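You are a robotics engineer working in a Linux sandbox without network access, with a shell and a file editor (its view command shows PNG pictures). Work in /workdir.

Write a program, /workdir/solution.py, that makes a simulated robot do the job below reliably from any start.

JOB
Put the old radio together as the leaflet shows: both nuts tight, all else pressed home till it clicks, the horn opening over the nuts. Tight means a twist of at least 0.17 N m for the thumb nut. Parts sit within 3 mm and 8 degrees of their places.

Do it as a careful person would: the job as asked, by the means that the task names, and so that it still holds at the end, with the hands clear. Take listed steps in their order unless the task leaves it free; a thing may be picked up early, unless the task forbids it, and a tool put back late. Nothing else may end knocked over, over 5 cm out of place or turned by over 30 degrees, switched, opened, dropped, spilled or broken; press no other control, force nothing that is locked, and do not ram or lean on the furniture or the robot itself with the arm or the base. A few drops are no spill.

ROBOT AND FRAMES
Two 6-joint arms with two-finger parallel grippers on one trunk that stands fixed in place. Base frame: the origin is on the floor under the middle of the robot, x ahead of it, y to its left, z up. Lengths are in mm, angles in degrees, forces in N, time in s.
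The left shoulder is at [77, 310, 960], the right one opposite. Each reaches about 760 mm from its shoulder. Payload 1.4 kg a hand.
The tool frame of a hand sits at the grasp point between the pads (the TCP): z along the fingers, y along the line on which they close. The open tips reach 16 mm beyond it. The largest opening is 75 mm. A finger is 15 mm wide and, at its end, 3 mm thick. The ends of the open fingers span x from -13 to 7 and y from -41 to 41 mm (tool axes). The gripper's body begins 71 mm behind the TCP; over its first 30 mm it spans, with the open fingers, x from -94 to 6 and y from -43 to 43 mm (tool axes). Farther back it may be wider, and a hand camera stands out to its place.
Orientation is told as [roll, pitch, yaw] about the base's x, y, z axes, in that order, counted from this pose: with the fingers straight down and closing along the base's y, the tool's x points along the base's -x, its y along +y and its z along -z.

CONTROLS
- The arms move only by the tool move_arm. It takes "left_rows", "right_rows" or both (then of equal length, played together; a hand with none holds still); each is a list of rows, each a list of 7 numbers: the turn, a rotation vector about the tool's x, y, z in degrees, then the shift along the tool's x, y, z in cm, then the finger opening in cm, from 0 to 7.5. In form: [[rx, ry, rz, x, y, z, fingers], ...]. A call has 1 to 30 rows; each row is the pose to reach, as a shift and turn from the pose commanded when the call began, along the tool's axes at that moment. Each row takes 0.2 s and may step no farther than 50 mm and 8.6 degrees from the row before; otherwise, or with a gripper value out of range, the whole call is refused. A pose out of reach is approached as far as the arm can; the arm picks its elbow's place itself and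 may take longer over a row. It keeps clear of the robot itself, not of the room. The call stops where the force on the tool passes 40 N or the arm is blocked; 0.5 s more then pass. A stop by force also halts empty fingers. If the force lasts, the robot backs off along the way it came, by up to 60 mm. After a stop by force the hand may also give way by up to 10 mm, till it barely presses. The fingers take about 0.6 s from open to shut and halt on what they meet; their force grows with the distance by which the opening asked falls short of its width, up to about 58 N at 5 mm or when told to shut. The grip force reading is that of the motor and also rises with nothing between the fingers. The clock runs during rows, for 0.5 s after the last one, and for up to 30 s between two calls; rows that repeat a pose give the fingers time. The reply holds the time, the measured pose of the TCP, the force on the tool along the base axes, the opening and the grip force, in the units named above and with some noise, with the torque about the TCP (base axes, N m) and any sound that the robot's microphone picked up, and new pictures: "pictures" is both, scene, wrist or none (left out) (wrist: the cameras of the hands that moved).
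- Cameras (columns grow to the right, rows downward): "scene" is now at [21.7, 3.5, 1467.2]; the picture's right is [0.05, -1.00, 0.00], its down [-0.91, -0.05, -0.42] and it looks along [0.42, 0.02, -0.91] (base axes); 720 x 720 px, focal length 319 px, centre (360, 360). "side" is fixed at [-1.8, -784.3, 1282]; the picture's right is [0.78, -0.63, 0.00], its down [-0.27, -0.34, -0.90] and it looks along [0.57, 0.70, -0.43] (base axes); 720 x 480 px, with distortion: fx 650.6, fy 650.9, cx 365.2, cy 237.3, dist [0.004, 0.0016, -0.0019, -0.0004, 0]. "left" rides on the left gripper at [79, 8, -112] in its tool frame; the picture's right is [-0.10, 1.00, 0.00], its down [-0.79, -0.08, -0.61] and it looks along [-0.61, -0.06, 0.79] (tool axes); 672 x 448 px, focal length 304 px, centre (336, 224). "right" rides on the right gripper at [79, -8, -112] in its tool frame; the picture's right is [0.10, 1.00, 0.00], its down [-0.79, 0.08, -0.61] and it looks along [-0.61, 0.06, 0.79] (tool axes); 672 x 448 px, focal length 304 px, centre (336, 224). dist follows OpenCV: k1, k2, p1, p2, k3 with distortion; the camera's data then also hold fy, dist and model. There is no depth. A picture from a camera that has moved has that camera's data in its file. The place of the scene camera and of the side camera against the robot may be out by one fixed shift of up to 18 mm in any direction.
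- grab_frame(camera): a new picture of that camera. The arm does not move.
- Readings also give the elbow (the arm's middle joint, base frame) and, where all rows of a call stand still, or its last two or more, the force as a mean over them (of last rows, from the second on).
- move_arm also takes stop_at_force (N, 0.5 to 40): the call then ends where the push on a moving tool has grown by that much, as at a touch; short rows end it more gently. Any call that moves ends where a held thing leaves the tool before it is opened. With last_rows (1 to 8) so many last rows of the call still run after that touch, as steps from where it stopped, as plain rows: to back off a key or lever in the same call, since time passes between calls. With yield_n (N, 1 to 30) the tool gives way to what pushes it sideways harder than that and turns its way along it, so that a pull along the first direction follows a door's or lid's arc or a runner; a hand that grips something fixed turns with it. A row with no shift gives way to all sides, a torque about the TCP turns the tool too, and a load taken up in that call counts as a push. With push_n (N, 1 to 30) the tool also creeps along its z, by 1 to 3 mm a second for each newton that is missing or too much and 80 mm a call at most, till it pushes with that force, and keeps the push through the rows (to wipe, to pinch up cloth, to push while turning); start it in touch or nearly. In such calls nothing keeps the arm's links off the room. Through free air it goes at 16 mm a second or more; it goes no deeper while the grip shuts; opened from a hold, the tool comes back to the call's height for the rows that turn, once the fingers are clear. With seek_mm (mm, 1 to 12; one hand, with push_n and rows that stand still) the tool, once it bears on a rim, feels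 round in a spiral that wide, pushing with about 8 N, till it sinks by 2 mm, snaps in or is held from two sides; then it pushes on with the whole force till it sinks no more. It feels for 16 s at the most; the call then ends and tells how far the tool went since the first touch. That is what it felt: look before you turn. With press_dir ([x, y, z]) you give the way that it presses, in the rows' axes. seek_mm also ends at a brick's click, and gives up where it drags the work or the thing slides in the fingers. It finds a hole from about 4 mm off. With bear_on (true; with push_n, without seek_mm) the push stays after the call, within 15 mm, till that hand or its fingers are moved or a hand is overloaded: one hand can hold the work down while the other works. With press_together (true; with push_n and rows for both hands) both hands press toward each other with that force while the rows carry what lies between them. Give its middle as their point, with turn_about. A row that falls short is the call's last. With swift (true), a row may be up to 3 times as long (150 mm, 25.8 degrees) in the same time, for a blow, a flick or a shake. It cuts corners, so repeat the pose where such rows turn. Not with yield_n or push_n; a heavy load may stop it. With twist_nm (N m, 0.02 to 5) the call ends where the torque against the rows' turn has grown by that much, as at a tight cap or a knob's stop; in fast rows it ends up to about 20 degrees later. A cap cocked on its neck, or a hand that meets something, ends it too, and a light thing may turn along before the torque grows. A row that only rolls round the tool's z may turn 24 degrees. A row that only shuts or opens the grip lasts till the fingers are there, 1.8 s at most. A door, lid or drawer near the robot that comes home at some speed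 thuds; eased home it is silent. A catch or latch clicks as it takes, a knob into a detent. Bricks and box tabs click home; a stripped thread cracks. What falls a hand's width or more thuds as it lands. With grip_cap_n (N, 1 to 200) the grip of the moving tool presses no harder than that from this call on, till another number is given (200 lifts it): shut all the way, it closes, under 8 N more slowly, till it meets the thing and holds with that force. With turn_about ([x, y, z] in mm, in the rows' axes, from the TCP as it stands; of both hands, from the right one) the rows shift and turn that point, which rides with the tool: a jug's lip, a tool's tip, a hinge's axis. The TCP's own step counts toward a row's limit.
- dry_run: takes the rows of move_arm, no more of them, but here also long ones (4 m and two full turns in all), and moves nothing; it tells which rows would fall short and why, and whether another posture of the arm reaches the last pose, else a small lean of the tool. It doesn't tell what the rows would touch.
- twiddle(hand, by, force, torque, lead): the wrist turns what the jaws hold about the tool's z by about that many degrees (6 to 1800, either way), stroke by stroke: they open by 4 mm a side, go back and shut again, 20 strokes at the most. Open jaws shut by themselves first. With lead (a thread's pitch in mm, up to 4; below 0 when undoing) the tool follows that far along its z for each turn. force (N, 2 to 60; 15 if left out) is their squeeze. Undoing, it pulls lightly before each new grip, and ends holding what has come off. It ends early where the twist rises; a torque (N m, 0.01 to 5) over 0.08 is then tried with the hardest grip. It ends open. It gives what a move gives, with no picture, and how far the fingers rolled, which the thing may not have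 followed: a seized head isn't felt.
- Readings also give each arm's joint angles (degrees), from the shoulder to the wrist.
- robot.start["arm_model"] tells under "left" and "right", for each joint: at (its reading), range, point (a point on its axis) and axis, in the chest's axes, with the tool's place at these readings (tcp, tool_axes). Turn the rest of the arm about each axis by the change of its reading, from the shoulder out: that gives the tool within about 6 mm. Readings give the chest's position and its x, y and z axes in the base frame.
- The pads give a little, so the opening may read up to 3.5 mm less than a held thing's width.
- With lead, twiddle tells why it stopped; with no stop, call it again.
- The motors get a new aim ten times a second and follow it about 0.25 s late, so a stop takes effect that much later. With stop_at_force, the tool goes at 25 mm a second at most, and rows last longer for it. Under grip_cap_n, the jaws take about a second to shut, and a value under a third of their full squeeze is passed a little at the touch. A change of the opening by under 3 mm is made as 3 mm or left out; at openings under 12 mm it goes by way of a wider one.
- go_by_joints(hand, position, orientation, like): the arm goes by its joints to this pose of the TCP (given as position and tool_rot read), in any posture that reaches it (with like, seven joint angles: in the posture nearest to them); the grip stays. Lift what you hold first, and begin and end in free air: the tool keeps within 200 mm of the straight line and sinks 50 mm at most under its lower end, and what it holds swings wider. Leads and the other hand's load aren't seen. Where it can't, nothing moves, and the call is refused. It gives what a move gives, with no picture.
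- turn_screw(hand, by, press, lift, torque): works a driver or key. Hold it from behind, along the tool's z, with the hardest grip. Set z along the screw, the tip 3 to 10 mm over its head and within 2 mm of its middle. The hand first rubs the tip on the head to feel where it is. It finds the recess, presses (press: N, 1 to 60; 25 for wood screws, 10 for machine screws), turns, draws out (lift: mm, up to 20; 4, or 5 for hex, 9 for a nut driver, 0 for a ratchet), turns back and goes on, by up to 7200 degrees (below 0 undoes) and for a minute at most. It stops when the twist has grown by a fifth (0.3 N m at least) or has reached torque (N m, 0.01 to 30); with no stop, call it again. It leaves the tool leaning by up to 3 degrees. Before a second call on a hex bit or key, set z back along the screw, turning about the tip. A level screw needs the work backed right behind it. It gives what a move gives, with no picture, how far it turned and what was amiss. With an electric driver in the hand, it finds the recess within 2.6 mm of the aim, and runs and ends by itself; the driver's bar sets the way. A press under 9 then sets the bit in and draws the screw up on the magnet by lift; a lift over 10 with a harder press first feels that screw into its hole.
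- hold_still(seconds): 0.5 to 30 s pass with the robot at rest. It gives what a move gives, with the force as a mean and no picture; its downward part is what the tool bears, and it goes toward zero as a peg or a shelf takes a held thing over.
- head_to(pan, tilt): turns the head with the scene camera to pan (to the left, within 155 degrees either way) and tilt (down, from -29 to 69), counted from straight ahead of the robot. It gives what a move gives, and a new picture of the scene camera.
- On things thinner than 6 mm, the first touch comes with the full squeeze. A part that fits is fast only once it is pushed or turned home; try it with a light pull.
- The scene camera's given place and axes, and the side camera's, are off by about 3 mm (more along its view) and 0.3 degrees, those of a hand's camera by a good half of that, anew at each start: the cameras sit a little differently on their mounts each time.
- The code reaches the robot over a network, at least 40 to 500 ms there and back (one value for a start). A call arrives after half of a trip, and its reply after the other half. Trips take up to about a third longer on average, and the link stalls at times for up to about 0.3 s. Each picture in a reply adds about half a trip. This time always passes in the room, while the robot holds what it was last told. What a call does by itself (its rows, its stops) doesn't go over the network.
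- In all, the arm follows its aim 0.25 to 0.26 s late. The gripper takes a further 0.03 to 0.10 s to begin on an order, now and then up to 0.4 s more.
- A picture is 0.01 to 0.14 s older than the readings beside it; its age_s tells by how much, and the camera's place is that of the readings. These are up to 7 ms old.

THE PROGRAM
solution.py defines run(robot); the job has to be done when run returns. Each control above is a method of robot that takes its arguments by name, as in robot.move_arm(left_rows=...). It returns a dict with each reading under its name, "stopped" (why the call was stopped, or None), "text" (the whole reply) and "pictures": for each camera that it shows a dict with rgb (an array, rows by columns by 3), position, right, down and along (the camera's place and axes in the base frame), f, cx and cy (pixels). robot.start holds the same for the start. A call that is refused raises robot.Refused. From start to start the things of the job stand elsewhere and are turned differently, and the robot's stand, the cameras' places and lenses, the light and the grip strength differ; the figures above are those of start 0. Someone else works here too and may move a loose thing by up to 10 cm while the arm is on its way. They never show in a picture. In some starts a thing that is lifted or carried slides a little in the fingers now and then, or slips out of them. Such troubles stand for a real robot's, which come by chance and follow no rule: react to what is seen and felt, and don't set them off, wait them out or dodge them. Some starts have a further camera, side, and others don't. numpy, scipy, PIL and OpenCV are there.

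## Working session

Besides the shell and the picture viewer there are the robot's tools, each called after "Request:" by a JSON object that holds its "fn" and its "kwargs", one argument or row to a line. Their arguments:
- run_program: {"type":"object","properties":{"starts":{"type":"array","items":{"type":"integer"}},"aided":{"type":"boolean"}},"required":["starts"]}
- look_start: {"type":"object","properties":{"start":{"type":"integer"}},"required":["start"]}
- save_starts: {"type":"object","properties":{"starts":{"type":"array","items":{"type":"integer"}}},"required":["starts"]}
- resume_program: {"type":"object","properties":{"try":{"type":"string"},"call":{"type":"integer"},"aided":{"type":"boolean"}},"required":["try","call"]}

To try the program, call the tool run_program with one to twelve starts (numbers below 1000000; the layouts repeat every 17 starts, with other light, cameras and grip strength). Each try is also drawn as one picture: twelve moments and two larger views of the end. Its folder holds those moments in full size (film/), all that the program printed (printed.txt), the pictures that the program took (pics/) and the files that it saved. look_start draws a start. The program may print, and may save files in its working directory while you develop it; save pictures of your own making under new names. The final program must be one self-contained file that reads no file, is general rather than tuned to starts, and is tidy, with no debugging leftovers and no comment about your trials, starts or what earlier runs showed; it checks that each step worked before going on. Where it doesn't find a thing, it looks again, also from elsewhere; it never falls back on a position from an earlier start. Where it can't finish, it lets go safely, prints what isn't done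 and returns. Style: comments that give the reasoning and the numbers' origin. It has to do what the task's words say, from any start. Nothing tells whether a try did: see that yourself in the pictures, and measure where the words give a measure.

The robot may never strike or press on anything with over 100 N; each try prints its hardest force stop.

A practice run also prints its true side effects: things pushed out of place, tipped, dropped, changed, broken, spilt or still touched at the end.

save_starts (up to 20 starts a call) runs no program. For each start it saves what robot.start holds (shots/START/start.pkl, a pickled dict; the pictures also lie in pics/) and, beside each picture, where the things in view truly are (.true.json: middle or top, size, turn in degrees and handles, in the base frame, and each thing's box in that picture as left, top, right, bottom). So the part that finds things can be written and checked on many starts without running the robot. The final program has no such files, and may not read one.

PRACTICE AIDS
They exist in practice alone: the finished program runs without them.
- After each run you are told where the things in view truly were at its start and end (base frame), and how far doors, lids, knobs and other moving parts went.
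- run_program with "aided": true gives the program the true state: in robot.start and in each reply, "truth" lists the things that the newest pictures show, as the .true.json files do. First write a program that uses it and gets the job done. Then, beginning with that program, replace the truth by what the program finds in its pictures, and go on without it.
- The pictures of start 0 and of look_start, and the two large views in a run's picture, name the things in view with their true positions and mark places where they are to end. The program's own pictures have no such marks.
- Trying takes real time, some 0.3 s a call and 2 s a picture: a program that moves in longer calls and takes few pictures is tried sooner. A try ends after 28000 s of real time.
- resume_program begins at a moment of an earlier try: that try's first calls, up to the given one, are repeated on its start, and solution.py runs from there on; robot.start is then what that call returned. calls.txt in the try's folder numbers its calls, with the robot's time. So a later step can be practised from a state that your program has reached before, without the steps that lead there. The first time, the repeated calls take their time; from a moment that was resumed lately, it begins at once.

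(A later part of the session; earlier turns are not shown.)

```bash
cd /workdir; cat src/f_plan.py src/z_debug.py dev/x6.py
```

```text
# ---------------------------------------------------------------------------------------------
# Planning: which hand takes a part how, whether it has to be laid down on the way, and by which
# route the arm goes. Costs are in no unit; laying a part down and taking it again counts 5.
# ---------------------------------------------------------------------------------------------

# The fingers open this much wider than the part, come from this far back along their own line,
# and a part is lifted or lowered straight by this much.
ROOM, STAND_OFF, LIFT = 14, 55, 35
# To let go of a part that sits in its place, less will do.
RELEASE = 6

# One carry of a thing: by which arm and grip, from which pose to which, and whether that is its seat.
Move = namedtuple("Move", "thing arm grip start end final")


def keep_sound_grips(kind):
    """Drops the grips in which, or on the way to which, the hand meets the part elsewhere."""
    def room(gaps, off):
        centres = carry(kind.grips @ shift(off), hand_at(gaps))
        near = kind.shape.quick_distance(centres.reshape(-1, 3)).reshape(centres.shape[:2])
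        return (near - HAND_BALLS[:, 3]).min(1)

    sound = room(kind.widths + 1, 0 * X) > -0.6
    if kind in (GREEN_COIL, BLUE_COIL):
        # A coil's ring stands out beyond its base, so a hand that is a little off would catch it.
        sound &= np.minimum(room(kind.widths + 5, 3 * X), room(kind.widths + 5, -3 * X)) > -0.6
    for back in range(0, STAND_OFF, 9):
        sound &= room(kind.widths + ROOM, -back * Z) > 2.5
    kind.grips, kind.widths, kind.costs = kind.grips[sound], kind.widths[sound], kind.costs[sound]


for _kind in set(PARTS):
    keep_sound_grips(_kind)


def squared(kind, T):
    """The same pose of a round part, spun so that its y axis is level if it lies."""
    if not kind.round or abs(T[2, 2]) > 0.9:
        return T
    return T @ turn(Z, np.degrees(np.arctan2(T[2, 1], T[2, 0])))


def reach_cost(arm, tools, back=STAND_OFF):
    """How hard it is for the arm to be at these poses, above them and back from them."""
    q = np.array([arm.joints(T) for T in (tools, shift(LIFT * Z) @ tools, tools @ shift(-back * Z))])
    slack = arm.slack(q).min(0)
    # How many mm the arm could still stretch: near its full length a degree is worth very little.
    spare = 2 * UPPER_ARM * (1 - np.cos(np.radians(q[..., 2].min(0) - STRETCHED) / 2))
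    costs = 2.5 * np.exp(-np.maximum(slack, 0) / 6) + 3 * np.exp(-spare / 10)
    return np.where(slack > 0, costs, np.inf)


def room_cost(bench, arm, thing, tools, widths, room, back, table_grace):
    """How near the hand comes to other things at these poses and on its way there and back."""
    stages = [(tools @ shift(-way * Z), widths + room, way / 8) for way in back * np.r_[0, 0.2, 0.5, 1]]
    stages += [(shift(way * Z) @ tools, widths, way / 8) for way in (0, LIFT / 2, LIFT)]
    near = np.min([bench.clearance(*arm.balls(arm.joints(T), gap), thing, table_grace) - spare
                   for T, gap, spare in stages], 0)
    return np.where(near > 1, 8 / np.maximum(near, 1), np.inf)


def table_grips(kind, T, level):
    """The spins and grips by which a part that lies like T can be taken, with their costs."""
    spins, grips = grid(range(len(kind.spins)), range(len(kind.grips))).astype(int).T
    tools = T @ kind.spins[spins] @ kind.grips[grips]
    some = tools[:, 2, 2] < 0.2
    spins, grips, tools = spins[some], grips[some], tools[some]
    heights = carry(tools, hand_at(kind.widths[grips] + ROOM))[..., 2] - HAND_BALLS[:, 3] - level
    height, camera = heights.min(1), carry(tools, (79, 0, -112))[:, 2] - level
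    # Pads that close aslant shove the part, and a camera near the table sees depths badly.
    costs = (np.minimum((tools[:, 2, 1] / 0.2) ** 2, 2.5) + np.maximum(90 - camera, 0) / 40
             + 4 / np.maximum(height, 1) + kind.costs[grips])
    return spins[height > 0], grips[height > 0], costs[height > 0]


class Stop:
    """A pose at which a part is taken or left, and for each hand and grip the best way to."""

    def __init__(self, T, grip_count):
        self.T, self.checked = T, False
        self.costs, self.spins = np.full((2, grip_count), np.inf), np.zeros((2, grip_count), int)

    def note(self, hand, spins, grips, costs):
        self.costs[hand] = np.inf
        order = np.argsort(-costs)
        self.costs[hand, grips[order]], self.spins[hand, grips[order]] = costs[order], spins[order]


class Planner:
    def __init__(self, bench, arms):
        self.bench, self.arms, self.random = bench, arms, np.random.default_rng(0)

    def weigh(self, arm, thing, T, spins, grips, costs, room=ROOM, back=STAND_OFF):
        tools = T @ thing.kind.spins[spins] @ thing.kind.grips[grips]
        costs = costs + reach_cost(arm, tools, back)
        some = np.isfinite(costs)
        if some.any():
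            costs[some] += room_cost(self.bench, arm, thing, tools[some],
                                     thing.kind.widths[grips[some]], room, back, 30 * (room == ROOM))
        return costs

    def on_table(self, thing, T):
        kind = thing.kind
        stop = Stop(squared(kind, T), len(kind.grips))
        # If it seems to lie in the table, it is the table's height that is out.
        level = min(self.bench.level(carry(T, kind.shape.middle)), carry(T, kind.shape.points)[:, 2].min())
        spins, grips, costs = table_grips(kind, stop.T, level)
        for hand, arm in enumerate(self.arms):
            stop.note(hand, spins, grips, self.weigh(arm, thing, stop.T, spins, grips, costs))
        stop.checked = True
        return stop

    def at_seat(self, thing, T):
        kind = thing.kind
        stop = Stop(T, len(kind.grips))
        spins, grips = grid(range(len(kind.spins)), range(len(kind.grips))).astype(int).T
        # The camera has to see the panel from above.
        camera = T @ kind.spins[spins] @ kind.grips[grips] @ self.arms[0].mount
        height = camera[:, 2, 3] - self.bench.cabinet[2, 3]
        base = kind.costs[grips] + np.where(height > 15, np.maximum(70 - height, 0) / 30, np.inf)
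        if kind is not HORN:
            # The picture ends 36 degrees from its middle, and the socket should lie well in it.
            _, down, along = carry(inv(camera), T[:3, 3]).T
            base += np.maximum(np.degrees(np.arctan2(np.abs(down), along)) - 26, 0) / 3
            # Nor should the parts that are in place already hide it.
            marks = np.c_[T[:2, 3] + grid((-9, 9), (-9, 9)), [self.bench.cabinet[2, 3] + 17] * 4]
            some = np.isfinite(base)
            base[some] += 6 * self.bench.hidden(marks, camera[some, :3, 3] + 10 * Z, thing).mean(1)
        for hand, arm in enumerate(self.arms):
            if kind is NUT:
                costs = self.weigh(arm, thing, T, spins, grips, base, RELEASE, 0)
                costs = stroke_costs(costs.reshape(len(kind.spins), -1)).ravel()
            else:
                costs = self.weigh(arm, thing, T, spins, grips, base, RELEASE, 30)
                # The joints need room to wind up for the push, and the less of that the better.
                some = np.isfinite(costs)
                q = arm.joints(T @ kind.spins[spins[some]] @ kind.grips[grips[some]])
                wound = arm.wound(q, -(8 if kind is LINK else 24) * Z)
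                # At 20 degrees a wrist joint counts as blocked.
                most = np.abs(wound - q).max(1)
                costs[some] += most / 20 + np.maximum(most - 15, 0) / 2 + np.maximum(-arm.slack(wound), 0)
            stop.note(hand, spins, grips, costs)
        return stop

    def spare_places(self, thing, away_from):
        """Stops on the free table, weighed by reach alone as yet."""
        bench, kind, stops = self.bench, thing.kind, []
        spots = grid(range(250, int(bench.wall), 40), range(-560, 561, 40), [bench.table])
        spots = spots[bench.inland(spots) > 45]
        if away_from:
            spots = spots[np.linalg.norm(spots - away_from.middle, axis=1) > 110 + kind.shape.radius]
        # To be set upright again, what has fallen over may have to lie on its side for a while.
        for rest in kind.rests[:None if thing.lost is not None else kind.usual]:
            poses = (shift(spots)[:, None] @ kind.lying((0, 0, 0), 20, [rest])).reshape(-1, 4, 4)
            poses = poses @ inv(rest) @ squared(kind, rest)
            outline = kind.shape.sparse[::len(kind.shape.sparse) // 40 + 1]
            room = bench.clearance(carry(poses, outline), 0, thing, table_grace=99)
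            poses, room = poses[room > 16], room[room > 16]
            spins, grips, base = table_grips(kind, squared(kind, rest), 0)
            least = np.full(len(kind.grips), np.inf)
            np.minimum.at(least, grips, base)
            spins, grips, base = [a[base < least[grips] + 0.3] for a in (spins, grips, base)]
            tools = poses[:, None] @ (kind.spins[spins] @ kind.grips[grips])
            new = [Stop(T, len(kind.grips)) for T in poses]
            # What slips from the fingers near the table's rim goes over it.
            risk = 30 / room + np.maximum(130 - bench.inland(poses[:, :3, 3]), 0) / 40
            for hand, arm in enumerate(self.arms):
                costs = base + reach_cost(arm, tools) + risk[:, None]
                for stop, row in zip(new, costs):
                    stop.note(hand, spins, grips, row)
            stops += new
        return stops

    def resting_place(self, arm):
        """Poses of part and tool to lay the held part down as it sits in the fingers; or None."""
        thing = copy.copy(arm.held)
        thing.kind = kind = copy.copy(thing.kind)
        kind.grips, kind.widths, kind.costs = inv(arm.grip)[None], np.array([arm.opening]), np.zeros(1)
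        hand, at = self.arms.index(arm), arm.part[:3, 3]

        def cost(stop):
            return stop.costs[hand, 0] + np.linalg.norm(stop.T[:3, 3] - at) / 150

        stops = [self.on_table(thing, stop.T) for stop in sorted(self.spare_places(thing, None), key=cost)[:30]]
        stop = min(stops, key=cost, default=None)
        if stop is None or cost(stop) == np.inf:
            return None
        end = stop.T @ kind.spins[stop.spins[hand, 0]]
        return end, end @ kind.grips[0]

    def next_move(self, thing, shunned, away_from=None):
        """The first move of the cheapest way to the thing's seat, or None.

        shunned:   an extra cost for each hand and grip, for those that went wrong before.
        away_from: another thing; this one is then only to be moved out of that one's way.
        """
        seat = self.bench.cabinet @ SEATS[self.bench.things.index(thing)]
        first, last = self.on_table(thing, thing.T), self.at_seat(thing, seat)
        take, fit = first.costs + shunned, last.costs + shunned
        best, target = take + fit + (np.inf if away_from else 0), last
        stops = self.spare_places(thing, away_from) if best.min() > 9 and take.min() < np.inf else []
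        if stops:
            costs = np.array([stop.costs for stop in stops])
            for _ in range(200):
                # What it costs from each spare place on, directly or by way of one more.
                direct = (costs + fit).min((1, 2))
                onward = 5 + (costs + direct[:, None, None]).min(0)
                rest = np.minimum(direct, (costs + onward).min((1, 2)))
                total = take + 5 + costs + rest[:, None, None]
                k = total.min((1, 2)).argmin()
                if total[k].min() >= best.min():
                    break
                used = [k]
                if rest[k] < direct[k]:
                    hand, grip = np.unravel_index((costs[k] + onward).argmin(), onward.shape)
                    used.append((costs[:, hand, grip] + direct).argmin())
                if all(stops[i].checked for i in used):
                    best, target = total[k], stops[k]
                    break
                for i in used:
                    if not stops[i].checked:
                        stops[i] = self.on_table(thing, stops[i].T)
                        costs[i] = np.maximum(costs[i], stops[i].costs)
        if not np.isfinite(best.min()):
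            return None
        hand, grip = np.unravel_index(best.argmin(), best.shape)
        spins = thing.kind.spins
        TRACE("plan", thing, hand, grip, best.min(), take[hand, grip], target.costs[hand, grip], target is last)
        return Move(thing, self.arms[hand], grip, first.T @ spins[first.spins[hand, grip]],
                    target.T @ spins[target.spins[hand, grip]], target is last)

    def turning_move(self, thing, shunned):
        """The best grip on a nut that sits on its stud."""
        stop = self.at_seat(thing, self.bench.cabinet @ thing.place)
        costs = stop.costs + shunned
        if not np.isfinite(costs.min()):
            raise Setback("no hand can turn it")
        hand, grip = np.unravel_index(costs.argmin(), costs.shape)
        T = stop.T @ NUT.spins[stop.spins[hand, grip]]
        return Move(thing, self.arms[hand], grip, T, T, True)

    def hindrances(self, thing):
        """The neighbours without which the thing would be much easier to take, the worst first."""
        costs, now = {}, self.on_table(thing, thing.T).costs.min()
        for other in self.bench.neighbours(thing, 90):
            if other.kind is not HOLDER:
                T, other.T = other.T, None
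                costs[other] = self.on_table(thing, thing.T).costs.min()
                other.T = T
        return sorted([other for other in costs if costs[other] < now - 5 or now == np.inf], key=costs.get)

    def other(self, arm):
        return self.arms[arm is self.arms[0]]

    def apart(self, arm, centres, radii):
        """The least room that each set of balls has from the other arm and its load."""
        other = self.other(arm)
        if other.away:
            return np.full(centres.shape[:-2], np.inf)
        balls, sizes = other.balls(other.q, other.opening)
        room = cdist(centres.reshape(-1, 3), balls[sizes > 8]) - sizes[sizes > 8]
        room = room.min(1)
        if other.held:
            load = other.held.kind.shape.quick_distance(carry(inv(other.part), centres.reshape(-1, 3)))
            room = np.minimum(room, load)
        return (room.reshape(centres.shape[:-1]) - radii).min(-1)

    def route(self, arm, goal, spare=0):
        """Joint angles on a clear way to `goal`: the straight one, bent as little as needs be."""
        start = arm.q
        share = (1 - np.cos(np.linspace(0, np.pi, 36))) / 2
        straight = start + share[:, None] * (goal - start)
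        waves = np.sin(np.pi * np.outer(share, (1, 2, 3))) / (1, 2, 4)

        def shortfall(paths):
            centres, radii = arm.balls(paths, arm.gap, arm.held is not None)
            room = np.minimum(self.bench.clearance(centres, radii + spare, arm.held),
                              self.apart(arm, centres, radii + 10))
            gone = np.linalg.norm(centres - centres[:, :1], axis=-1).max(-1)
            left = np.linalg.norm(centres - centres[:, -1:], axis=-1).max(-1)
            # Near its ends the way need not be freer than they are.
            wanted = np.minimum(np.minimum(room[:, :1] + 0.12 * gone, room[:, -1:] + 0.12 * left), 24)
            slack = arm.slack(paths)
            tight = np.minimum(np.minimum(slack[:, :1], slack[:, -1:]), 2) - slack
            return np.maximum(wanted - 2 - room, 0).max(1) + np.maximum(tight, 0).max(1)

        bend, worst = np.zeros((3, 6)), shortfall(straight[None])[0]
        for attempt in range(25):
            if worst == 0:
                break
            bends = bend + self.random.normal(0, 1, (16, 3, 6)) * (4, 5, 5, 6, 6, 8)
            if attempt == 0:
                # Drawing back the shoulder and raising the forearm lifts the hand.
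                bends[:] = 0
                bends[:, 0, 1:4] = grid((0, -6, -14, -26), (0, -6, -14, -26)) @ [[1, 0, 0.5], [0, 1, -0.5]]
            short = shortfall(straight + waves @ bends)
            k = np.argmin(short + 0.01 * np.abs(bends).sum((1, 2)))
            if short[k] < worst:
                bend, worst = bends[k], short[k]
        if worst > 6:
            raise Setback("no clear way for the arm")
        return straight + waves @ bend


def stroke_costs(costs):
    """For a nut the costs by spin and grip go by how far the hand can then turn it clockwise."""
    free, run = np.isfinite(costs), np.zeros(costs.shape)
    worst, going = np.where(free, costs, 0), free
    for steps in range(1, 13):
        going = going & np.roll(free, steps, 0)
        run, worst = run + going, np.where(going, np.maximum(worst, np.roll(costs, steps, 0)), worst)
    # Spins are 15 degrees apart, the nut's flats 45.
    return np.where(run >= 3, 0.3 * worst + 6 / np.maximum(run // 3, 1), np.inf)


import os, pickle, time
np.set_printoptions(precision=1, suppress=True, linewidth=200)
_LOG = open("log.txt", "a")
_N = [0]


def say(*a):
    print("%6.1f" % (time.time() - _T0[0]), *a, file=_LOG, flush=True)


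_T0 = [time.time()]


def _six(T):
    return "%s %s" % (T[:3, 3], turn_of(T))


def _overlay(view, items, name, text="", pad=25, size=(420, 320), flip=True):
    im = np.clip(view.rgb, 0, 255).astype(np.uint8)
    im[view.free == 0] = im[view.free == 0] * .75 + (0, 0, 40)
    uv = np.vstack([view.project(carry(T, s.edges(carry(inv(T), view.eye))[0]))[0] for s, T in items] + [np.zeros((0, 2))])
    wh = np.array(im.shape[1::-1])
    uv = uv[((uv >= 0) & (uv < wh)).all(1)]
    lo, hi = (np.zeros(2, int), wh) if len(uv) == 0 else (np.clip(uv.min(0) - pad, 0, wh - 20).astype(int), (uv.max(0) + pad).astype(int))
    im = im[lo[1]:hi[1], lo[0]:hi[0]]
    k = min(size[0] / im.shape[1], size[1] / im.shape[0])
    im = cv2.resize(im, None, fx=k, fy=k, interpolation=cv2.INTER_CUBIC)
    for a in np.round((uv - lo + .5) * k - .5).astype(int):
        if 0 <= a[0] < im.shape[1] and 0 <= a[1] < im.shape[0]:
            im[a[1]:a[1] + 1 + (k > 2), a[0]:a[0] + 1 + (k > 2)] = (0, 255, 255)
    im = np.ascontiguousarray(im[::-1, ::-1] if flip else im)
    _N[0] += 1
    cv2.putText(im, "%d %s %s" % (_N[0], name, text), (3, 13), 0, .45, (255, 255, 0), 1, cv2.LINE_AA)
    os.makedirs("o", exist_ok=True)
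    cv2.imwrite("o/%04d_%s.jpg" % (_N[0], name), im[:, :, ::-1], [1, 92])
    return "#%d" % _N[0]


def TRACE(what, *a):
    if what in ("socket", "loose", "held", "calibration", "seated", "horn"):
        text = " ".join("%.2f" % x for x in a[3:])
        say("  ", what, _overlay(a[0], [a[1:3]], what, text), text, a[2][:3, 3], "z", np.round(a[2][:3, 2], 2).tolist())
    elif what == "survey":
        view = View(a[1])
        view.T = a[0].head_error @ view.T
        say(what, _overlay(view, a[0].standing(), what, size=(1100, 500), flip=False), "cabinet", _six(a[0].cabinet),
            [t.kind.name for t in a[0].things if t.T is None and t.place is None])
    elif what == "look":
        os.makedirs("looks", exist_ok=True)
        spy = a[1].robot
        pickle.dump(dict(_state(a[0], [a[1]]), hand=a[1].name, reply={k: v for k, v in a[1].reply.items() if k != "pictures"}, truth=spy.last.get("truth"),
                         picture=dict(spy.last["pictures"][a[1].name], rgb=cv2.imencode(".jpg", spy.last["pictures"][a[1].name]["rgb"][:, :, ::-1], [1, 98, cv2.IMWRITE_JPEG_SAMPLING_FACTOR, cv2.IMWRITE_JPEG_SAMPLING_FACTOR_444])[1])),
                    open("looks/%04d.pkl" % spy.n, "wb"))
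        say("   look", spy.n)
    elif what in ("dip", "light", "push"):
        arm, seat, r = a[0], a[1], a[0].reply
        say("   ", what, a[2:] if what == "push" else a[3], "->", (arm.part - seat)[:3, 3] - (0 if what == "push" else a[2] * Z), "turn", turn_of(arm.part @ inv(seat)), "F", r[arm.name + "_ft_force"], "T", r[arm.name + "_wrist_torque"], "lag", arm.command - arm.q, arm.heard)
    elif what == "lined up":
        say("  lined up: tilt %.0f" % angle(a[1].tool()[:3, 2], -Z), "eye", (inv(a[0].bench.cabinet) @ a[1].camera(a[1].q))[:3, 3] - (inv(a[0].bench.cabinet) @ a[2])[:3, 3], "gap", a[1].opening)
        if not a[3]:
            keep_state(a[0], "lined%d" % a[0].bench.things.index(a[1].held))
    elif what == "fitted":
        w, arm, thing = a
        view = w.bench.look(arm)
        cab = w.bench.find_socket(view, arm, thing.place[:3, 3])
        if cab is not None:
            seat = cab @ thing.place
            T, found, _ = view.fit(thing.kind.shape, seat, seat, (2, 2, 2, 2, 2, 4), (3, 3, 2, 2, 1, 1, 1))
            TRACE("seated", view, thing.kind.shape, T, found)
            say("FITTED", thing.kind.name, "rel", _six(inv(seat) @ T), "truth", _truth_off(w, thing))
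        keep_state(w, "done%d" % w.bench.things.index(thing))
    elif what == "nut":
        w, arm, thing, tight = a
        truth = []
        if tight or thing.turned > 1800:
            w.robot.grab_frame(camera=arm.name)
            truth = _truth_off(w, thing)
        say("  nut turned", thing.turned, "tight", tight, truth)
    elif what == "errors":
        say("  ", what, a[0].name, a[0].errors, "rms %.2f" % np.sqrt(np.mean(a[1] ** 2)))
    elif what == "plan":
        G = a[0].kind.grips[a[2]]
        say("PLAN", a[0].kind.name, "LR"[a[1]], "grip", a[2], "at", G[:3, 3], "z", np.round(G[:3, 2], 2).tolist(), "cost %.1f take %.1f put %.1f" % a[3:6], "final" if a[6] else "spare")
    else:
        say(" ", what, *[_six(x) if isinstance(x, np.ndarray) and x.shape == (4, 4) else "%s gap %.1f" % (x.name, x.opening) if isinstance(x, Arm)
                         else x.kind.name if isinstance(x, Thing) else "%.2f" % x if isinstance(x, float) else x for x in a])


class Spy:
    """Logs every call and keeps the pictures' data."""

    def __init__(self, robot):
        self.robot, self.start, self.Refused, self.n, self.last = robot, robot.start, robot.Refused, 0, robot.start
        self.calls = open("replies.txt", "a")

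    def __getattr__(self, name):
        def call(**kw):
            r = self.last = getattr(self.robot, name)(**kw)
            self.n += 1
            opts = {k: (len(v) if k.endswith("rows") and isinstance(v, list) else np.round(v, 2).tolist() if isinstance(v, list) else v) for k, v in kw.items()}
            print("=== %d %s %s\n%s" % (self.n, name, opts, r["text"]), file=self.calls, flush=True)
            if r.get("stopped"):
                say("  call", self.n, "STOPPED", r["stopped"])
            return r
        return call


def _state(bench, arms):
    return dict(bench={k: v for k, v in vars(bench).items() if k != "things"}, things=[(t.T, t.place) for t in bench.things], turned=[t.turned for t in bench.things],
                arms=[dict(errors=a.errors, gap=a.gap, aim=a.aim, command=a.command, wood=a.wood, grip=a.grip, anchor=a.anchor, taken=a.taken, held=bench.things.index(a.held) if a.held else None) for a in arms])


def _truth_off(w, thing):
    word = thing.kind.name.split()[-1]
    truth = w.robot.last.get("truth") or []
    return [(t["centre"], t["yaw"], t["tilt"]) for t in truth if word in t["name"] and np.linalg.norm((np.array(t["centre"]) - (w.bench.cabinet @ thing.place)[:3, 3])[:2]) < 30]


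def keep_state(w, name):
    pickle.dump(_state(w.bench, w.arms), open("state_%s.pkl" % name, "wb"))
    say("STATE", name, "call", w.robot.n)


def load_state(w, path):
    state = pickle.load(open(path, "rb"))
    vars(w.bench).update(state["bench"])
    for t, (T, place) in zip(w.bench.things, state["things"]):
        t.T, t.place = T, place
    for t, turned in zip(w.bench.things, state.get("turned", [])):
        t.turned = turned
    for a, s in zip(w.arms, state["arms"]):
        vars(a).update(s, held=None if s["held"] is None else w.bench.things[s["held"]])

PATIENCE = 3


def run(robot):
    w = Worker(Spy(robot))
    w.get_ready()
    keep_state(w, "ready")
    for n, thing in enumerate(w.bench.things[:12]):
        say("STEP", n, thing.kind.name)
        say("RESULT", n, w.mount(thing))
    w.stand_down()
    w.survey()
```

```bash
cd /workdir; sed -n 1,330p src/g_work.py
```

```text
# ---------------------------------------------------------------------------------------------
# The work.
# ---------------------------------------------------------------------------------------------

# A part finds its hole from a good mm off, and the cameras aim about as well. So it is tried at
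# the points of a honeycomb round the aim, the nearest first.
SPOTS = np.vstack([(0, 0)] + [
    radius * carry(turn(Z, first + np.array([0, 180, 60, 240, 120, 300])), X)[:, :2]
    for radius, first in ((1.7, 0), (2.9, 30), (3.4, 0))])
# It hovers this far over the rim and is sent this far past it.
HOVER, PLUNGE = 3, 8.5
# A nut bites 6.5 mm above its seat and goes down by 1 mm a turn. It needs 0.17 N m, and the
# wrist's friction may add some tenths to the reading.
THREAD, TIGHT = 6.5, 0.45
# A part is given up after so many setbacks.
PATIENCE = 7


class Worker:
    def __init__(self, robot):
        self.robot, self.bench = robot, Bench()
        self.arms = [Arm(robot, "left"), Arm(robot, "right")]
        self.planner, self.posts = Planner(self.bench, self.arms), []

    # ----- Getting ready

    def get_ready(self):
        for arm in self.arms:
            # The hands start high above the table and only draw farther off.
            arm.travel(np.linspace(arm.q, arm.parked, 30))
        for pan, tilt in [(0, 56), (0, 45), (15, 62), (-15, 62)]:
            picture = self.robot.head_to(pan=pan, tilt=tilt)["pictures"]["scene"]
            if self.bench.first_sight(picture):
                break
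        else:
            raise Setback("the cabinet is not to be seen")
        self.bench.survey(picture)
        TRACE("survey", self.bench, picture)
        for arm in self.arms:
            self.calibrate(arm)

    def viewpoints(self, arm, centre, nearest, farthest, aside=0, askance=0, count=3000):
        """Joint angles, well clear of everything, at which the hand's camera looks at `centre`.

        aside:   how many mm to the left or right of it they may look instead.
        askance: how many degrees to a side of the picture it may show.
        Gives also by how many degrees each line of sight slants.
        """
        yaw, tilt, lean, aside, askance, far = self.planner.random.uniform(
            (-130, -70, -35, -aside, -askance, nearest), (130, 40, 35, aside, askance, farthest),
            (count, 6)).T
        tools = turn(Z, yaw) @ turn(Y, tilt) @ turn(X, lean) @ FINGERS_DOWN
        # Off the picture's middle, by 18 degrees or to one side, the fingers do not hide it.
        sight = carry(tools @ turn(Y, -20 - 0.6 * np.abs(askance)) @ turn(X, askance), Z)
        tools[:, :3, 3] = (centre + np.outer(aside, Y) - sight * far[:, None]
                           - carry(tools, arm.mount[:3, 3]))
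        q, slant = arm.joints(tools), angle(sight, -Z)
        some = (arm.slack(q) > 8) & (slant < 60 + np.abs(askance) / 3)
        centres, radii = arm.balls(q[some], 75)
        some[some] = self.bench.clearance(centres, radii + 20) > 20
        return q[some], slant[some]

    def calibrate(self, arm):
        """Finds the joints' offsets and the camera's seat from views of the cabinet."""
        bench, sightings = self.bench, []
        views = self.viewpoints(arm, bench.cabinet[:3, 3], 220, 340, 80)[0]
        # The task's figures: joints up to 6 degrees off, the head camera up to 18 mm, a hand's
        # camera about 2 mm and 0.2 degrees. Play and sag blur each view by 0.15 degrees, 0.7 mm.
        spread, start = np.repeat([3.0, 12, 2, 0.2], (6, 3, 3, 3)), arm.errors.copy()
        blur = np.diag(np.repeat([0.15, 0.7], 3) ** 2)

        def miss(errors, q, camera):
            off = inv(arm.camera(q, errors)) @ camera
            return np.concatenate([turn_of(off), off[..., :3, 3]], -1)

        def misses(errors):
            return np.concatenate([(errors - start) / spread] + [
                root @ miss(errors, q, camera) for q, camera, root in sightings])

        unsure = np.diag(spread ** 2)
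        for _ in range(min(16, len(views))):
            slopes = np.stack([miss(arm.errors + 0.1 * step, views, arm.camera(views)) / 0.1
                               for step in np.eye(15)], -1)
            doubts = slopes @ unsure @ np.swapaxes(slopes, 1, 2)
            # The view that tells the most is next, if it is not far to go.
            k = np.argmax(np.linalg.slogdet(doubts + blur)[1] - np.abs(views - arm.q).max(1) / 60)
            goal, views = views[k], np.delete(views, k, 0)
            degrees = np.clip(2 * np.sqrt(np.diag(doubts[k])[:3].max()), 0.6, 4.5)
            try:
                self.go(arm, goal, spare=5 * degrees)
            except Setback:
                continue
            view = bench.look(arm)
            T, found, weight = bench.find_cabinet(view, arm, degrees)
            TRACE("calibration", view, CABINET, T, found, degrees)
            if found > 0.62:
                root = np.linalg.inv(np.linalg.cholesky(np.linalg.inv(weight) + blur))
                sightings.append((arm.q, bench.cabinet @ inv(T) @ view.T, root))
                solution = least_squares(misses, arm.errors, loss="soft_l1", f_scale=2)
                arm.errors, unsure = solution.x, np.linalg.inv(solution.jac.T @ solution.jac)
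                TRACE("errors", arm, solution.fun[15:])
            if len(sightings) == 7:
                return
        if len(sightings) < 4:
            raise Setback(f"the {arm.name} hand's camera does not find the cabinet")

    # ----- Moving

    def go(self, arm, goal, spare=0):
        """Takes the arm through free air to these joint angles, with the other out of the way."""
        if not self.planner.other(arm).held:
            self.park(self.planner.other(arm))
        if arm.slack(goal) < -3:
            raise Setback("it is out of reach")
        if not arm.travel(self.planner.route(arm, goal, spare)):
            raise Setback("the arm was stopped on its way")

    def park(self, arm):
        if not arm.away and not arm.travel(self.planner.route(arm, arm.parked)):
            raise Setback("the arm was stopped on its way back")

    @staticmethod
    def edge_along(arm, way):
        """Shifts the hand by `way`, or by as much of it as is within reach."""
        path = arm.joints(line(arm.tool(), shift(way) @ arm.tool(), 4))
        some = np.logical_and.accumulate(arm.slack(path) > min(-3, arm.slack(arm.q) - 1))
        if some.any():
            arm.travel(path[some], 0.4)

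    # ----- Finding

    def survey(self, afresh=False):
        for arm in self.arms:
            self.park(arm)
        for thing in self.bench.things * afresh:
            thing.T = thing.known = None
        picture = self.robot.grab_frame(camera="scene")["pictures"]["scene"]
        self.bench.survey(picture)
        TRACE("survey", self.bench, picture)

    def look_at(self, point, far, slant=0, thing=None):
        """A view of a point from about so far off and so aslant, by the hand better placed for it."""
        best, marks = (np.inf, None, None), point + grid((-8, 8), (-8, 8), [3])
        for arm in self.arms:
            views, slants = self.viewpoints(arm, point, far - 20, far + 30)
            costs = (np.abs(slants - slant) / 12 + np.abs(views - arm.q).max(1) / 50
                     - arm.side * point[1] / 200)
            if thing and len(views):
                costs += 4 * self.bench.hidden(marks, arm.camera(views)[:, :3, 3], thing).mean(1)
            if len(views) and costs.min() < best[0]:
                best = (costs.min(), arm, views[costs.argmin()])
        _, arm, goal = best
        if arm is None:
            raise Setback("no hand's camera gets a view of it")
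        self.go(arm, goal)
        return arm, self.bench.look(arm)

    def inspect(self, thing):
        """Takes a close look at a thing and its neighbours. Tells whether it is really there."""
        shape, neighbours = thing.kind.shape, self.bench.neighbours(thing, 45)
        # From straight above brass glares, a tall thing hides its foot and a fallen one does not
        # show which side is up.
        steep = shape.high[2] * thing.T[2, 2] < 70 and thing.lost is None
        for slant in (22, 45) if steep else (45, 22):
            arm, view = self.look_at(thing.middle, 195 + 1.2 * shape.radius, slant, thing)
            for other in neighbours:
                self.bench.find_loose(view, arm, other, False)
            if self.bench.find_loose(view, arm, thing, True):
                for other in neighbours:
                    if other.T is not other.known and clash(shape, thing.T, other.kind.shape, other.T):
                        other.T = None
                return True
        return False

    def suspects(self, thing, just_laid):
        """Poses in which a thing may lie, the likeliest first. It looks about as more are wanted."""
        bench = self.bench
        if just_laid:
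            yield thing.T
        for _ in range(3):
            self.survey()
            poses = [T for T in (thing.T, thing.known) if T is not None]
            if thing.lost is not None:
                poses += [shift(point) @ thing.kind.rests[0] for point in bench.news]
                poses.sort(key=lambda T: np.linalg.norm(T[:3, 3] - thing.lost))
            yield from poses[:4]
        # The hands' cameras see behind what the head's cannot.
        points = bench.cabinet[:2, 3] + grid((40, -160), (0, 300, -300))
        for x, y in points if thing.lost is None else [thing.lost[:2], *points]:
            try:
                view = self.look_at(np.array([x, y, bench.table]), 330)[1]
            except Setback:
                continue
            thing.T = None
            bench.find_things(view, [thing])
            if thing.T is not None:
                yield thing.T

    def locate(self, thing, just_laid):
        """Makes sure where a thing lies now: someone may have moved it, or it may have fallen."""
        thing.mistakes = []
        for T in self.suspects(thing, just_laid):
            if all(np.linalg.norm(carry(T, thing.kind.shape.middle) - point) > 15 for point in thing.mistakes):
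                thing.T = T
                if self.inspect(thing):
                    return
                thing.mistakes.append(thing.middle)
                thing.T, thing.known = None, None if thing.known is T else thing.known
        raise Setback("it is not to be found")

    # ----- Taking and laying down

    def take(self, move):
        bench, arm, thing, kind = self.bench, move.arm, move.thing, move.thing.kind
        width, grip = kind.widths[move.grip], kind.grips[move.grip]
        thing.T, arm.gap = move.start, width + ROOM
        self.go(arm, arm.joints(move.start @ grip @ shift(-STAND_OFF * Z)))
        if not bench.confirm(bench.look(arm), arm, thing):
            raise Setback("it is not where it was")
        aim = thing.T @ grip
        TRACE("take", thing, inv(move.start @ grip) @ aim)
        # The joints' play swallows small corrections, so a poor arrival is made again from 12 mm.
        for back in (0.6 * STAND_OFF, 12):
            ran = arm.straight(aim @ shift(-back * Z), aim)
            off = inv(arm.tool()) @ aim
            TRACE("at grip", thing, off)
            # In free air the soft wrist ends up within 0.8 degrees of its aim.
            miss, free = np.linalg.norm(off[:3, 3] * (1, 0.5, 1)), np.linalg.norm(turn_of(off)) < 1.3
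            if not (ran and free) or miss < 1.5:
                break
        if not (ran and free) or miss > 3.5:
            raise Setback("the fingers met something")
        arm.fingers(0)
        TRACE("gripped", arm, thing, width)
        if not -5 < arm.opening - width < 4.5:
            arm.fingers(width + ROOM)
            raise Setback("the fingers did not close on it as they should")
        # The pads bring it to their middle and square to them; the rest of the miss remains.
        arm.anchor = arm.grip = shift(off[:3, 3] * (1, 0, 1)) @ turn(Y, turn_of(off)[1]) @ inv(grip)
        arm.held, arm.taken = thing, (thing.T, arm.tool())
        thing.T = thing.known = None
        self.edge_along(arm, LIFT * Z)
        self.check_hold(arm)

    def check_hold(self, arm):
        """Looks how the part sits in the hand. Gives the view."""
        if not arm.loaded:
            raise Setback("it slipped out of the fingers")
        view = self.bench.look(arm)
        self.bench.find_held(view, arm)
        return view

    def lay_down(self, arm, end, planned):
        """Lays the held part at `end`. `planned` is the tool's pose for that if it has not slid."""
        bench, thing = self.bench, arm.held
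        self.go(arm, arm.joints(shift(LIFT * Z) @ planned))
        self.check_hold(arm)
        level, tool = bench.level(carry(end, thing.kind.shape.middle)), end @ inv(arm.grip)
        q = arm.joints(tool)
        if arm.slack(q) < -2 or bench.clearance(*arm.balls(q, arm.opening + ROOM)) < -2:
            # It has slid too far for that, and is let go of where it first touches.
            lowest = carry(planned @ arm.grip, thing.kind.shape.points)[:, 2].min()
            tool = shift(max(level - lowest, -2) * Z) @ planned
        # The table's height is known to some 1.5 mm. The joints' friction may once pass for a touch.
        for _ in range(2):
            if arm.straight(shift(-1.5 * Z) @ tool, speed=0.25, free=False, stop_at_force=14):
                break
        TRACE("laid", arm, arm.part @ inv(end), arm.command - arm.q)
        self.let_go(arm, ROOM)
        thing.T = thing.known = end
        if any(angle(end[2, :3], rest[2, :3]) < 10 for rest in thing.kind.rests[:thing.kind.usual]):
            thing.lost = None
        self.edge_along(arm, -STAND_OFF * arm.tool()[:3, 2])

    @staticmethod
    def let_go(arm, room):
        arm.fingers(arm.opening + 2 + room)
        arm.held = None

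    def recover(self):
        """After a setback: lays down what is held, and draws the hands off."""
        for arm in self.arms:
            if arm.loaded:
                self.edge_along(arm, LIFT * Z)
                self.check_hold(arm)
                self.lay_down(arm, *(self.planner.resting_place(arm) or arm.taken))
                continue
            if arm.held:
                arm.held.lost = arm.part[:3, 3]
            if arm.gap == 0:
                self.let_go(arm, RELEASE)
            if self.bench.clearance(*arm.balls(arm.q, arm.opening)) < 15:
                self.edge_along(arm, -STAND_OFF * arm.tool()[:3, 2])

    # ----- Fitting

    @staticmethod
    def dip(arm, seat, rim, spot, depth):
        """Brings the held part over its seat, `spot` beside it, and lowers it past the rim."""
        part, wrist = arm.part, arm.links(arm.q)[1]
        ahead = unit((seat[:3, 3] - wrist[:3, 3]) * (1, 1, 0))
        # A part that misses is swept ahead as the wrist folds, so it starts a little short.
        over = shift((spot[0] - 0.5) * ahead + spot[1] * np.cross(Z, ahead) + (rim + HOVER) * Z) @ seat
        # The swing joint has 2 mm of backlash, so it always comes in from the same side.
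        aside = shift(3 * unit(np.cross(Z, seat[:3, 3] - arm.base))) @ over
        raised = shift(max(over[2, 3] - part[2, 3], 0) * Z) @ part
        poses = [line(part, raised, 3), line(raised, aside, 3, 2), [aside], line(aside, over, 1.5), [over]]
        if depth:
            poses += [line(over, shift(-(HOVER + depth) * Z) @ over, 2)]
        path = arm.reaching(np.concatenate(poses) @ inv(arm.grip))
        if not arm.follow(np.vstack([path, path[-1]]), free=not depth):
            raise Setback("the hand was stopped over the seat")

    def watch_posts(self, arm, at):
        """Two poses of the other arm from which its camera sees the held horn's plug and `at`."""
        bench, other = self.bench, self.planner.other(arm)
        views = self.viewpoints(other, at + 15 * Z, 200, 360, askance=40, count=40000)[0]
        views = views[self.planner.apart(other, *other.balls(views, 75)) > 40][:400]
        if len(views) < 2:
            raise Setback("the other hand gets no view of its place")
        other.fingers(75)
        cameras, view = other.camera(views), bench.look(other)
        eyes, free = cameras[:, :3, 3], cv2.erode(view.free, np.ones((21, 21)))

        def shown(points):
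            """Which of these points would lie in each picture, and not behind its own fingers."""
            pixels = view.project(carry(view.T @ inv(cameras), points))[0]
            return view.at(free, pixels.reshape(-1, 2)).reshape(len(views), -1) > 0
```

```bash
cd /workdir; sed -n 331,620p src/g_work.py
```

```text
        # Lines of sight to the near half of the socket's rim and to the plug above it.
        toward = unit((eyes - at) * (1, 1, 0))
        marks = np.stack([at + 27 * carry(turn(Z, degrees), toward) + height * Z
                          for degrees in (-80, 0, 80) for height in (4, 25, 45)], 1)
        clear = shown(marks) & ~bench.hidden(marks, eyes)
        clear &= self.planner.apart(other, sight_lines(marks, eyes), 0) > 1
        # The neck and the bell's rim tell how it leans.
        whole = shown(carry(arm.part, HORN.shape.hoops[::3, :3])).mean(1) + shown(carry(arm.part, HORN.shape.creases[::9, :3])).mean(1)
        costs = (6 * (~clear).mean(1) + 1.5 * (2 - whole) + np.linalg.norm(eyes - at, axis=1) / 150
                 + np.abs(angle(eyes - at, Z) - 55) / 25)
        # Depth comes from the angle between the two.
        pairs = (costs[:, None] + costs + np.abs(views[:, None] - views).max(2) / 100
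                 + 60 / (1 + np.minimum(angle(eyes[:, None] - at, eyes - at), 60)))
        pair = list(np.unravel_index(pairs.argmin(), pairs.shape))
        TRACE("posts", len(views), pairs.min(), (eyes - at)[pair].tolist(), clear[pair].mean(1), whole[pair])
        return list(views[pair])

    def sight(self, arm, place, touching=False):
        """The poses of the held part's seat and of that part, as a camera sees them together."""
        bench, other = self.bench, self.planner.other(arm)
        if not arm.loaded:
            raise Setback("it slipped out of the fingers")
        if arm.held.kind is not HORN:
            view = bench.look(arm) if touching else self.check_hold(arm)
            cabinet = bench.find_socket(view, arm, place[:3, 3])
            if cabinet is None:
                raise Setback("its place is not to be seen")
            return cabinet @ place, arm.part
        # The horn's bell hides plug and socket from the hand that holds it.
        socket, views = carry(bench.cabinet, (*place[:2, 3], 0)), []
        self.posts, other.gap = self.posts[::-1] or self.watch_posts(arm, socket), 75
        for post in self.posts:
            if np.abs(other.q - post).max() > 2:
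                self.go(other, post)
            view = bench.look(other)
            view.hide_balls(*arm.balls(arm.q, arm.opening))
            cabinet = bench.find_socket(bench.without(view, arm), other, place[:3, 3])
            if cabinet is None:
                raise Setback("its place is not to be seen")
            view = bench.without(view, other, HORN.shape, shift(socket + 5 * Z - HORN.shape.middle))
            view.T = bench.cabinet @ inv(cabinet) @ view.T
            views.append(view)
        part = bench.find_horn(views, arm)
        if part is None:
            raise Setback("its plug is not to be seen")
        return bench.cabinet @ place, part

    def line_up(self, arm, place, rim):
        """Brings the held part just over its place. Gives that place as the hand sees it."""
        for _ in range(4):
            seat, part = self.sight(arm, place)
            arm.grip = inv(arm.tool()) @ part
            if arm.held.kind.round:
                # Only its axis matters, so the hand need not turn about that.
                seat = pose(swing(part[:3, 2], seat[:3, 2])[:3, :3] @ part[:3, :3], seat[:3, 3])
            miss = inv(shift((rim + HOVER) * Z) @ seat) @ part
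            TRACE("line up", arm, miss, inv(self.bench.cabinet @ place) @ seat)
            q = arm.joints(shift(np.outer((0, rim), Z)) @ seat @ inv(arm.grip))
            if self.bench.clearance(*arm.balls(q, arm.opening)).min() < -4:
                raise Setback("it sits so in the fingers that they would hit the radio")
            if np.linalg.norm(miss[:3, 3] * (1, 1, 0.5)) < 3.5 and np.linalg.norm(turn_of(miss)) < 2:
                break
            self.dip(arm, seat, rim, (0, 0), 0)
        return seat

    def thread(self, arm, place, rim):
        """Gets the held part into its hole or onto its pin. Gives its seat as it was felt."""
        for k, spot in enumerate(SPOTS):
            # A miss may shift it in the fingers, the long horn most easily.
            if k % (2 if arm.held.kind is HORN else 4) == 0:
                if k:
                    self.dip(arm, seat, rim, (0, 0), 0)
                seat = self.line_up(arm, place, rim)
                TRACE("lined up", self, arm, seat, k)
            self.dip(arm, seat, rim, spot, PLUNGE)
            TRACE("dip", arm, seat, rim, spot)
            # Even on the rim the readings sink by 2 to 5 mm as the arm gives, so a camera decides.
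            if (arm.part - seat)[2, 3] < rim - 2.5:
                arm.bear(pose(seat[:3, :3], [*arm.part[:2, 3], max(seat[2, 3], arm.part[2, 3] - 5)]), 3)
                TRACE("light", arm, seat, rim, spot)
                seen_seat, seen = self.sight(arm, place, touching=True)
                TRACE("seen", (seen - seen_seat)[:3, 3] - rim * Z)
                if (seen - seen_seat)[2, 3] < -4.5:
                    raise Setback("it does not sit in the fingers as it seemed to")
                if (seen - seen_seat)[2, 3] < rim - 4:
                    return pose(seat[:3, :3], [*arm.part[:2, 3], seat[2, 3]])
        raise Setback("it did not find its hole")

    @staticmethod
    def press_home(arm, seat, clicks):
        """Pushes harder and harder till it clicks; the task names 6 to 30 N. Tells if it is home."""
        for force in (6, 11, 16, 21, 26, 31, 36) if clicks else (6,):
            if "snap" in arm.heard or not arm.bear(seat, force):
                break
            TRACE("push", arm, seat, force)
            # A part that is held askew jams, so the hand gives way to the couple on it.
            seat = turn(2 * arm.couple(force), 1, seat[:3, 3]) @ seat
        for force in (3, 0):
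            arm.bear(seat, force)
        TRACE("push", arm, seat, 0)
        return not clicks or "snap" in arm.heard

    def stroke(self, arm, thing, nut, grip):
        """The tool's poses, degree by degree, that turn a nut as far clockwise as there is room."""
        tools = nut @ turn(Z, -np.arange(181)) @ grip
        q = arm.joints(tools[::5])
        free = (arm.slack(q) > -1) & (self.bench.clearance(*arm.balls(q, 25), thing) > -1)
        # Whole eighths of a turn, so that the fingers meet its flats again.
        span = 5 * (np.argmin(np.r_[free, False]) - 1) // 45 * 45
        if span < 45:
            raise Setback("the hand has no room to turn it")
        return tools[:span + 1]

    def start_nut(self, arm, place, rim):
        """Sets the held nut on its stud and turns it till the thread has taken it."""
        for spot in SPOTS[:9]:
            seat = self.line_up(arm, place, rim)
            TRACE("lined up", self, arm, seat, np.any(spot))
            self.dip(arm, seat, rim, spot, 3)
            nut = pose(seat[:3, :3], arm.part[:3, 3])
            tools = self.stroke(arm, arm.held, nut, inv(arm.grip))
            arm.bear(nut, 6)
            TRACE("push", arm, seat, 6)
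            path = arm.paced(arm.joints(tools), 0.9)
            for rows in np.array_split(path, 2):
                arm.aim = rows[-1]
                arm.play(arm.wound(rows, -6 * Z))
            TRACE("push", arm, seat, "turned", len(tools))
            # A nut that has bitten follows a pull of 6 mm by some 2 mm, as the arm gives.
            before = arm.tool()
            arm.straight(shift(6 * Z) @ before, free=False)
            TRACE("push", arm, seat, "pulled", (arm.tool() - before)[2, 3])
            if (arm.tool() - before)[2, 3] < 3.8:
                arm.straight(before, free=False)
                return len(tools)
            arm.travel(arm.joints(shift(7 * Z) @ tools[::-1]), 0.9)
        raise Setback("it does not take to its thread")

    @staticmethod
    def wring(arm, tools, slow):
        """Turns a nut along a stroke, the first `slow` degrees step by step.

        Gives how far it went and whether it is tight.
        """
        path, at = arm.joints(tools), 0
        while at < len(path) - 1:
            if at < slow:
                at = min(at + 3, len(path) - 1)
                arm.follow(path[[at, at]], free=False)
            elif arm.travel(path[at:], free=False, twist_nm=0.15):
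                at = len(path) - 1
            else:
                at = max(at, np.linalg.norm(turn_of(inv(tools) @ arm.tool()), axis=1).argmin())
                slow = at + 15
            TRACE("wring", at, arm, arm.torque, arm.reply[arm.name + "_ft_force"], arm.reply[arm.name + "_grasp_force"], arm.heard)
            if arm.torque[2] > TIGHT:
                return at, True
        return at, False

    def tighten(self, move):
        """Runs a nut down its stud, stroke by stroke, till two grips in a row find it tight."""
        bench, arm, thing = self.bench, move.arm, move.thing
        place, grip, width = inv(bench.cabinet) @ move.end, NUT.grips[move.grip], NUT.widths[move.grip]
        arm.gap, phase, tight = width + RELEASE + 2, 0, 0
        self.go(arm, arm.joints(shift(LIFT * Z) @ move.end @ grip))
        for k in range(70):
            if k % 3 == 0 or phase:
                cabinet = bench.find_socket(bench.look(arm), arm, place[:3, 3])
                if cabinet is None:
                    raise Setback("its stud is not to be seen")
            nut = shift(max(THREAD - thing.turned / 360, 0) * Z) @ cabinet @ place
            tools = self.stroke(arm, thing, nut, grip)
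            arm.straight(shift(14 * Z) @ tools[phase], tools[phase], speed=0.4)
            arm.fingers(0)
            TRACE("regrip", k, arm, inv(bench.cabinet) @ cabinet, arm.reply[arm.name + "_ft_force"])
            gripped, empty = abs(arm.opening - width) < 4, arm.opening < 4
            went, felt = self.wring(arm, tools[phase:], 15 * bool(tight)) if gripped else (0, False)
            thing.turned, phase = thing.turned + went, (phase + went) % 45
            tight = felt * (1 + (tight and went < 20))
            arm.fingers(width + RELEASE + 2)
            self.edge_along(arm, 14 * Z)
            TRACE("nut", self, arm, thing, tight)
            if not gripped:
                thing.place = None if empty else thing.place
                raise Setback("the fingers did not close on it as they should")
            if tight == 2:
                return
            back = shift(14 * Z) @ tools[:np.linalg.norm(turn_of(inv(tools) @ arm.tool()), axis=1).argmin() + 1]
            arm.travel(arm.joints(back[::-1]), 2.2, swift=True)
        raise Setback("it does not get tight")

    def fit_in(self, move):
        bench, arm, thing = self.bench, move.arm, move.thing
        place, rim = inv(bench.cabinet) @ move.end, DEPTHS[bench.things.index(thing)]
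        self.go(arm, arm.joints(shift((rim + 14) * Z) @ move.end @ thing.kind.grips[move.grip]))
        arm.heard, self.posts = "", []
        if thing.kind is NUT:
            thing.turned, home = self.start_nut(arm, place, rim), True
        else:
            home = self.press_home(arm, self.thread(arm, place, rim), clicks=thing.kind is not LINK)
        self.let_go(arm, RELEASE)
        thing.lost, thing.place = None, place if home else None
        self.edge_along(arm, 30 * (Z if thing.kind is NUT else -arm.tool()[:3, 2]))
        if not home:
            # It stands safely in its socket, from where another grip can take it over.
            thing.T = thing.known = shift(Z) @ move.end
            raise Setback("it did not click")
        TRACE("fitted", self, arm, thing)

    def choose(self, thing, shunned):
        """The next move: of the thing itself, or of a neighbour that lies in its way."""
        if thing.place is not None:
            return self.planner.turning_move(thing, shunned[NUT])
        for other in self.planner.hindrances(thing):
            move = self.planner.next_move(other, shunned[other.kind], thing)
            if move:
                return move
        move = self.planner.next_move(thing, shunned[thing.kind])
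        if move is None:
            # What seems to be in the way may be a mistake.
            self.survey(afresh=True)
            raise Setback("no hand can take it as it lies")
        return move

    def mount(self, thing):
        """Gets one part from wherever it lies into its place. Tells whether that worked."""
        shunned, setbacks = {kind: np.zeros((2, len(kind.grips))) for kind in PARTS}, 0
        just_laid = False
        for _ in range(20):
            move = None
            try:
                self.recover()
                if thing.place is None:
                    self.locate(thing, just_laid)
                move, just_laid = self.choose(thing, shunned), False
                if thing.place is not None:
                    self.tighten(move)
                    return True
                self.take(move)
                if not move.final:
                    self.lay_down(move.arm, move.end, move.end @ move.thing.kind.grips[move.grip])
                    just_laid = True
                    continue
                self.fit_in(move)
                if thing.kind is not NUT:
                    return True
            except Setback as setback:
                print(f"{thing.kind.name}: {setback}")
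                TRACE("SETBACK", setback)
                setbacks, just_laid = setbacks + (1 if move else 3), False
                if setbacks > PATIENCE:
                    break
                if move:
                    # The next try is to differ from this one.
                    grips = move.thing.kind.grips
                    off = inv(grips[move.grip]) @ grips
                    unlike = np.linalg.norm(off[:, :3, 3], axis=1) / 20 + np.linalg.norm(turn_of(off), axis=1) / 25
                    shunned[move.thing.kind][self.arms.index(move.arm)] += 1.5 * np.exp(-unlike)
        return False

    def stand_down(self):
        """Leaves both hands empty and clear of the table."""
        for _ in range(3):
            try:
                self.recover()
                for arm in self.arms:
                    self.park(arm)
                return
            except Setback as setback:
                print(f"drawing back: {setback}")


def run(robot):
    worker, done = Worker(robot), 0
    try:
        worker.get_ready()
    except Setback as setback:
        print(setback)
    else:
        # The leaflet's order is kept, so a part that fails ends the work.
        while done < len(PARTS) and worker.mount(worker.bench.things[done]):
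            done += 1
    if worker.bench.cabinet is not None:
        worker.stand_down()
    left = ", ".join(kind.name for kind in PARTS[done:])
    print(f"Not fitted: {left}." if left else "The radio is put together.")
```

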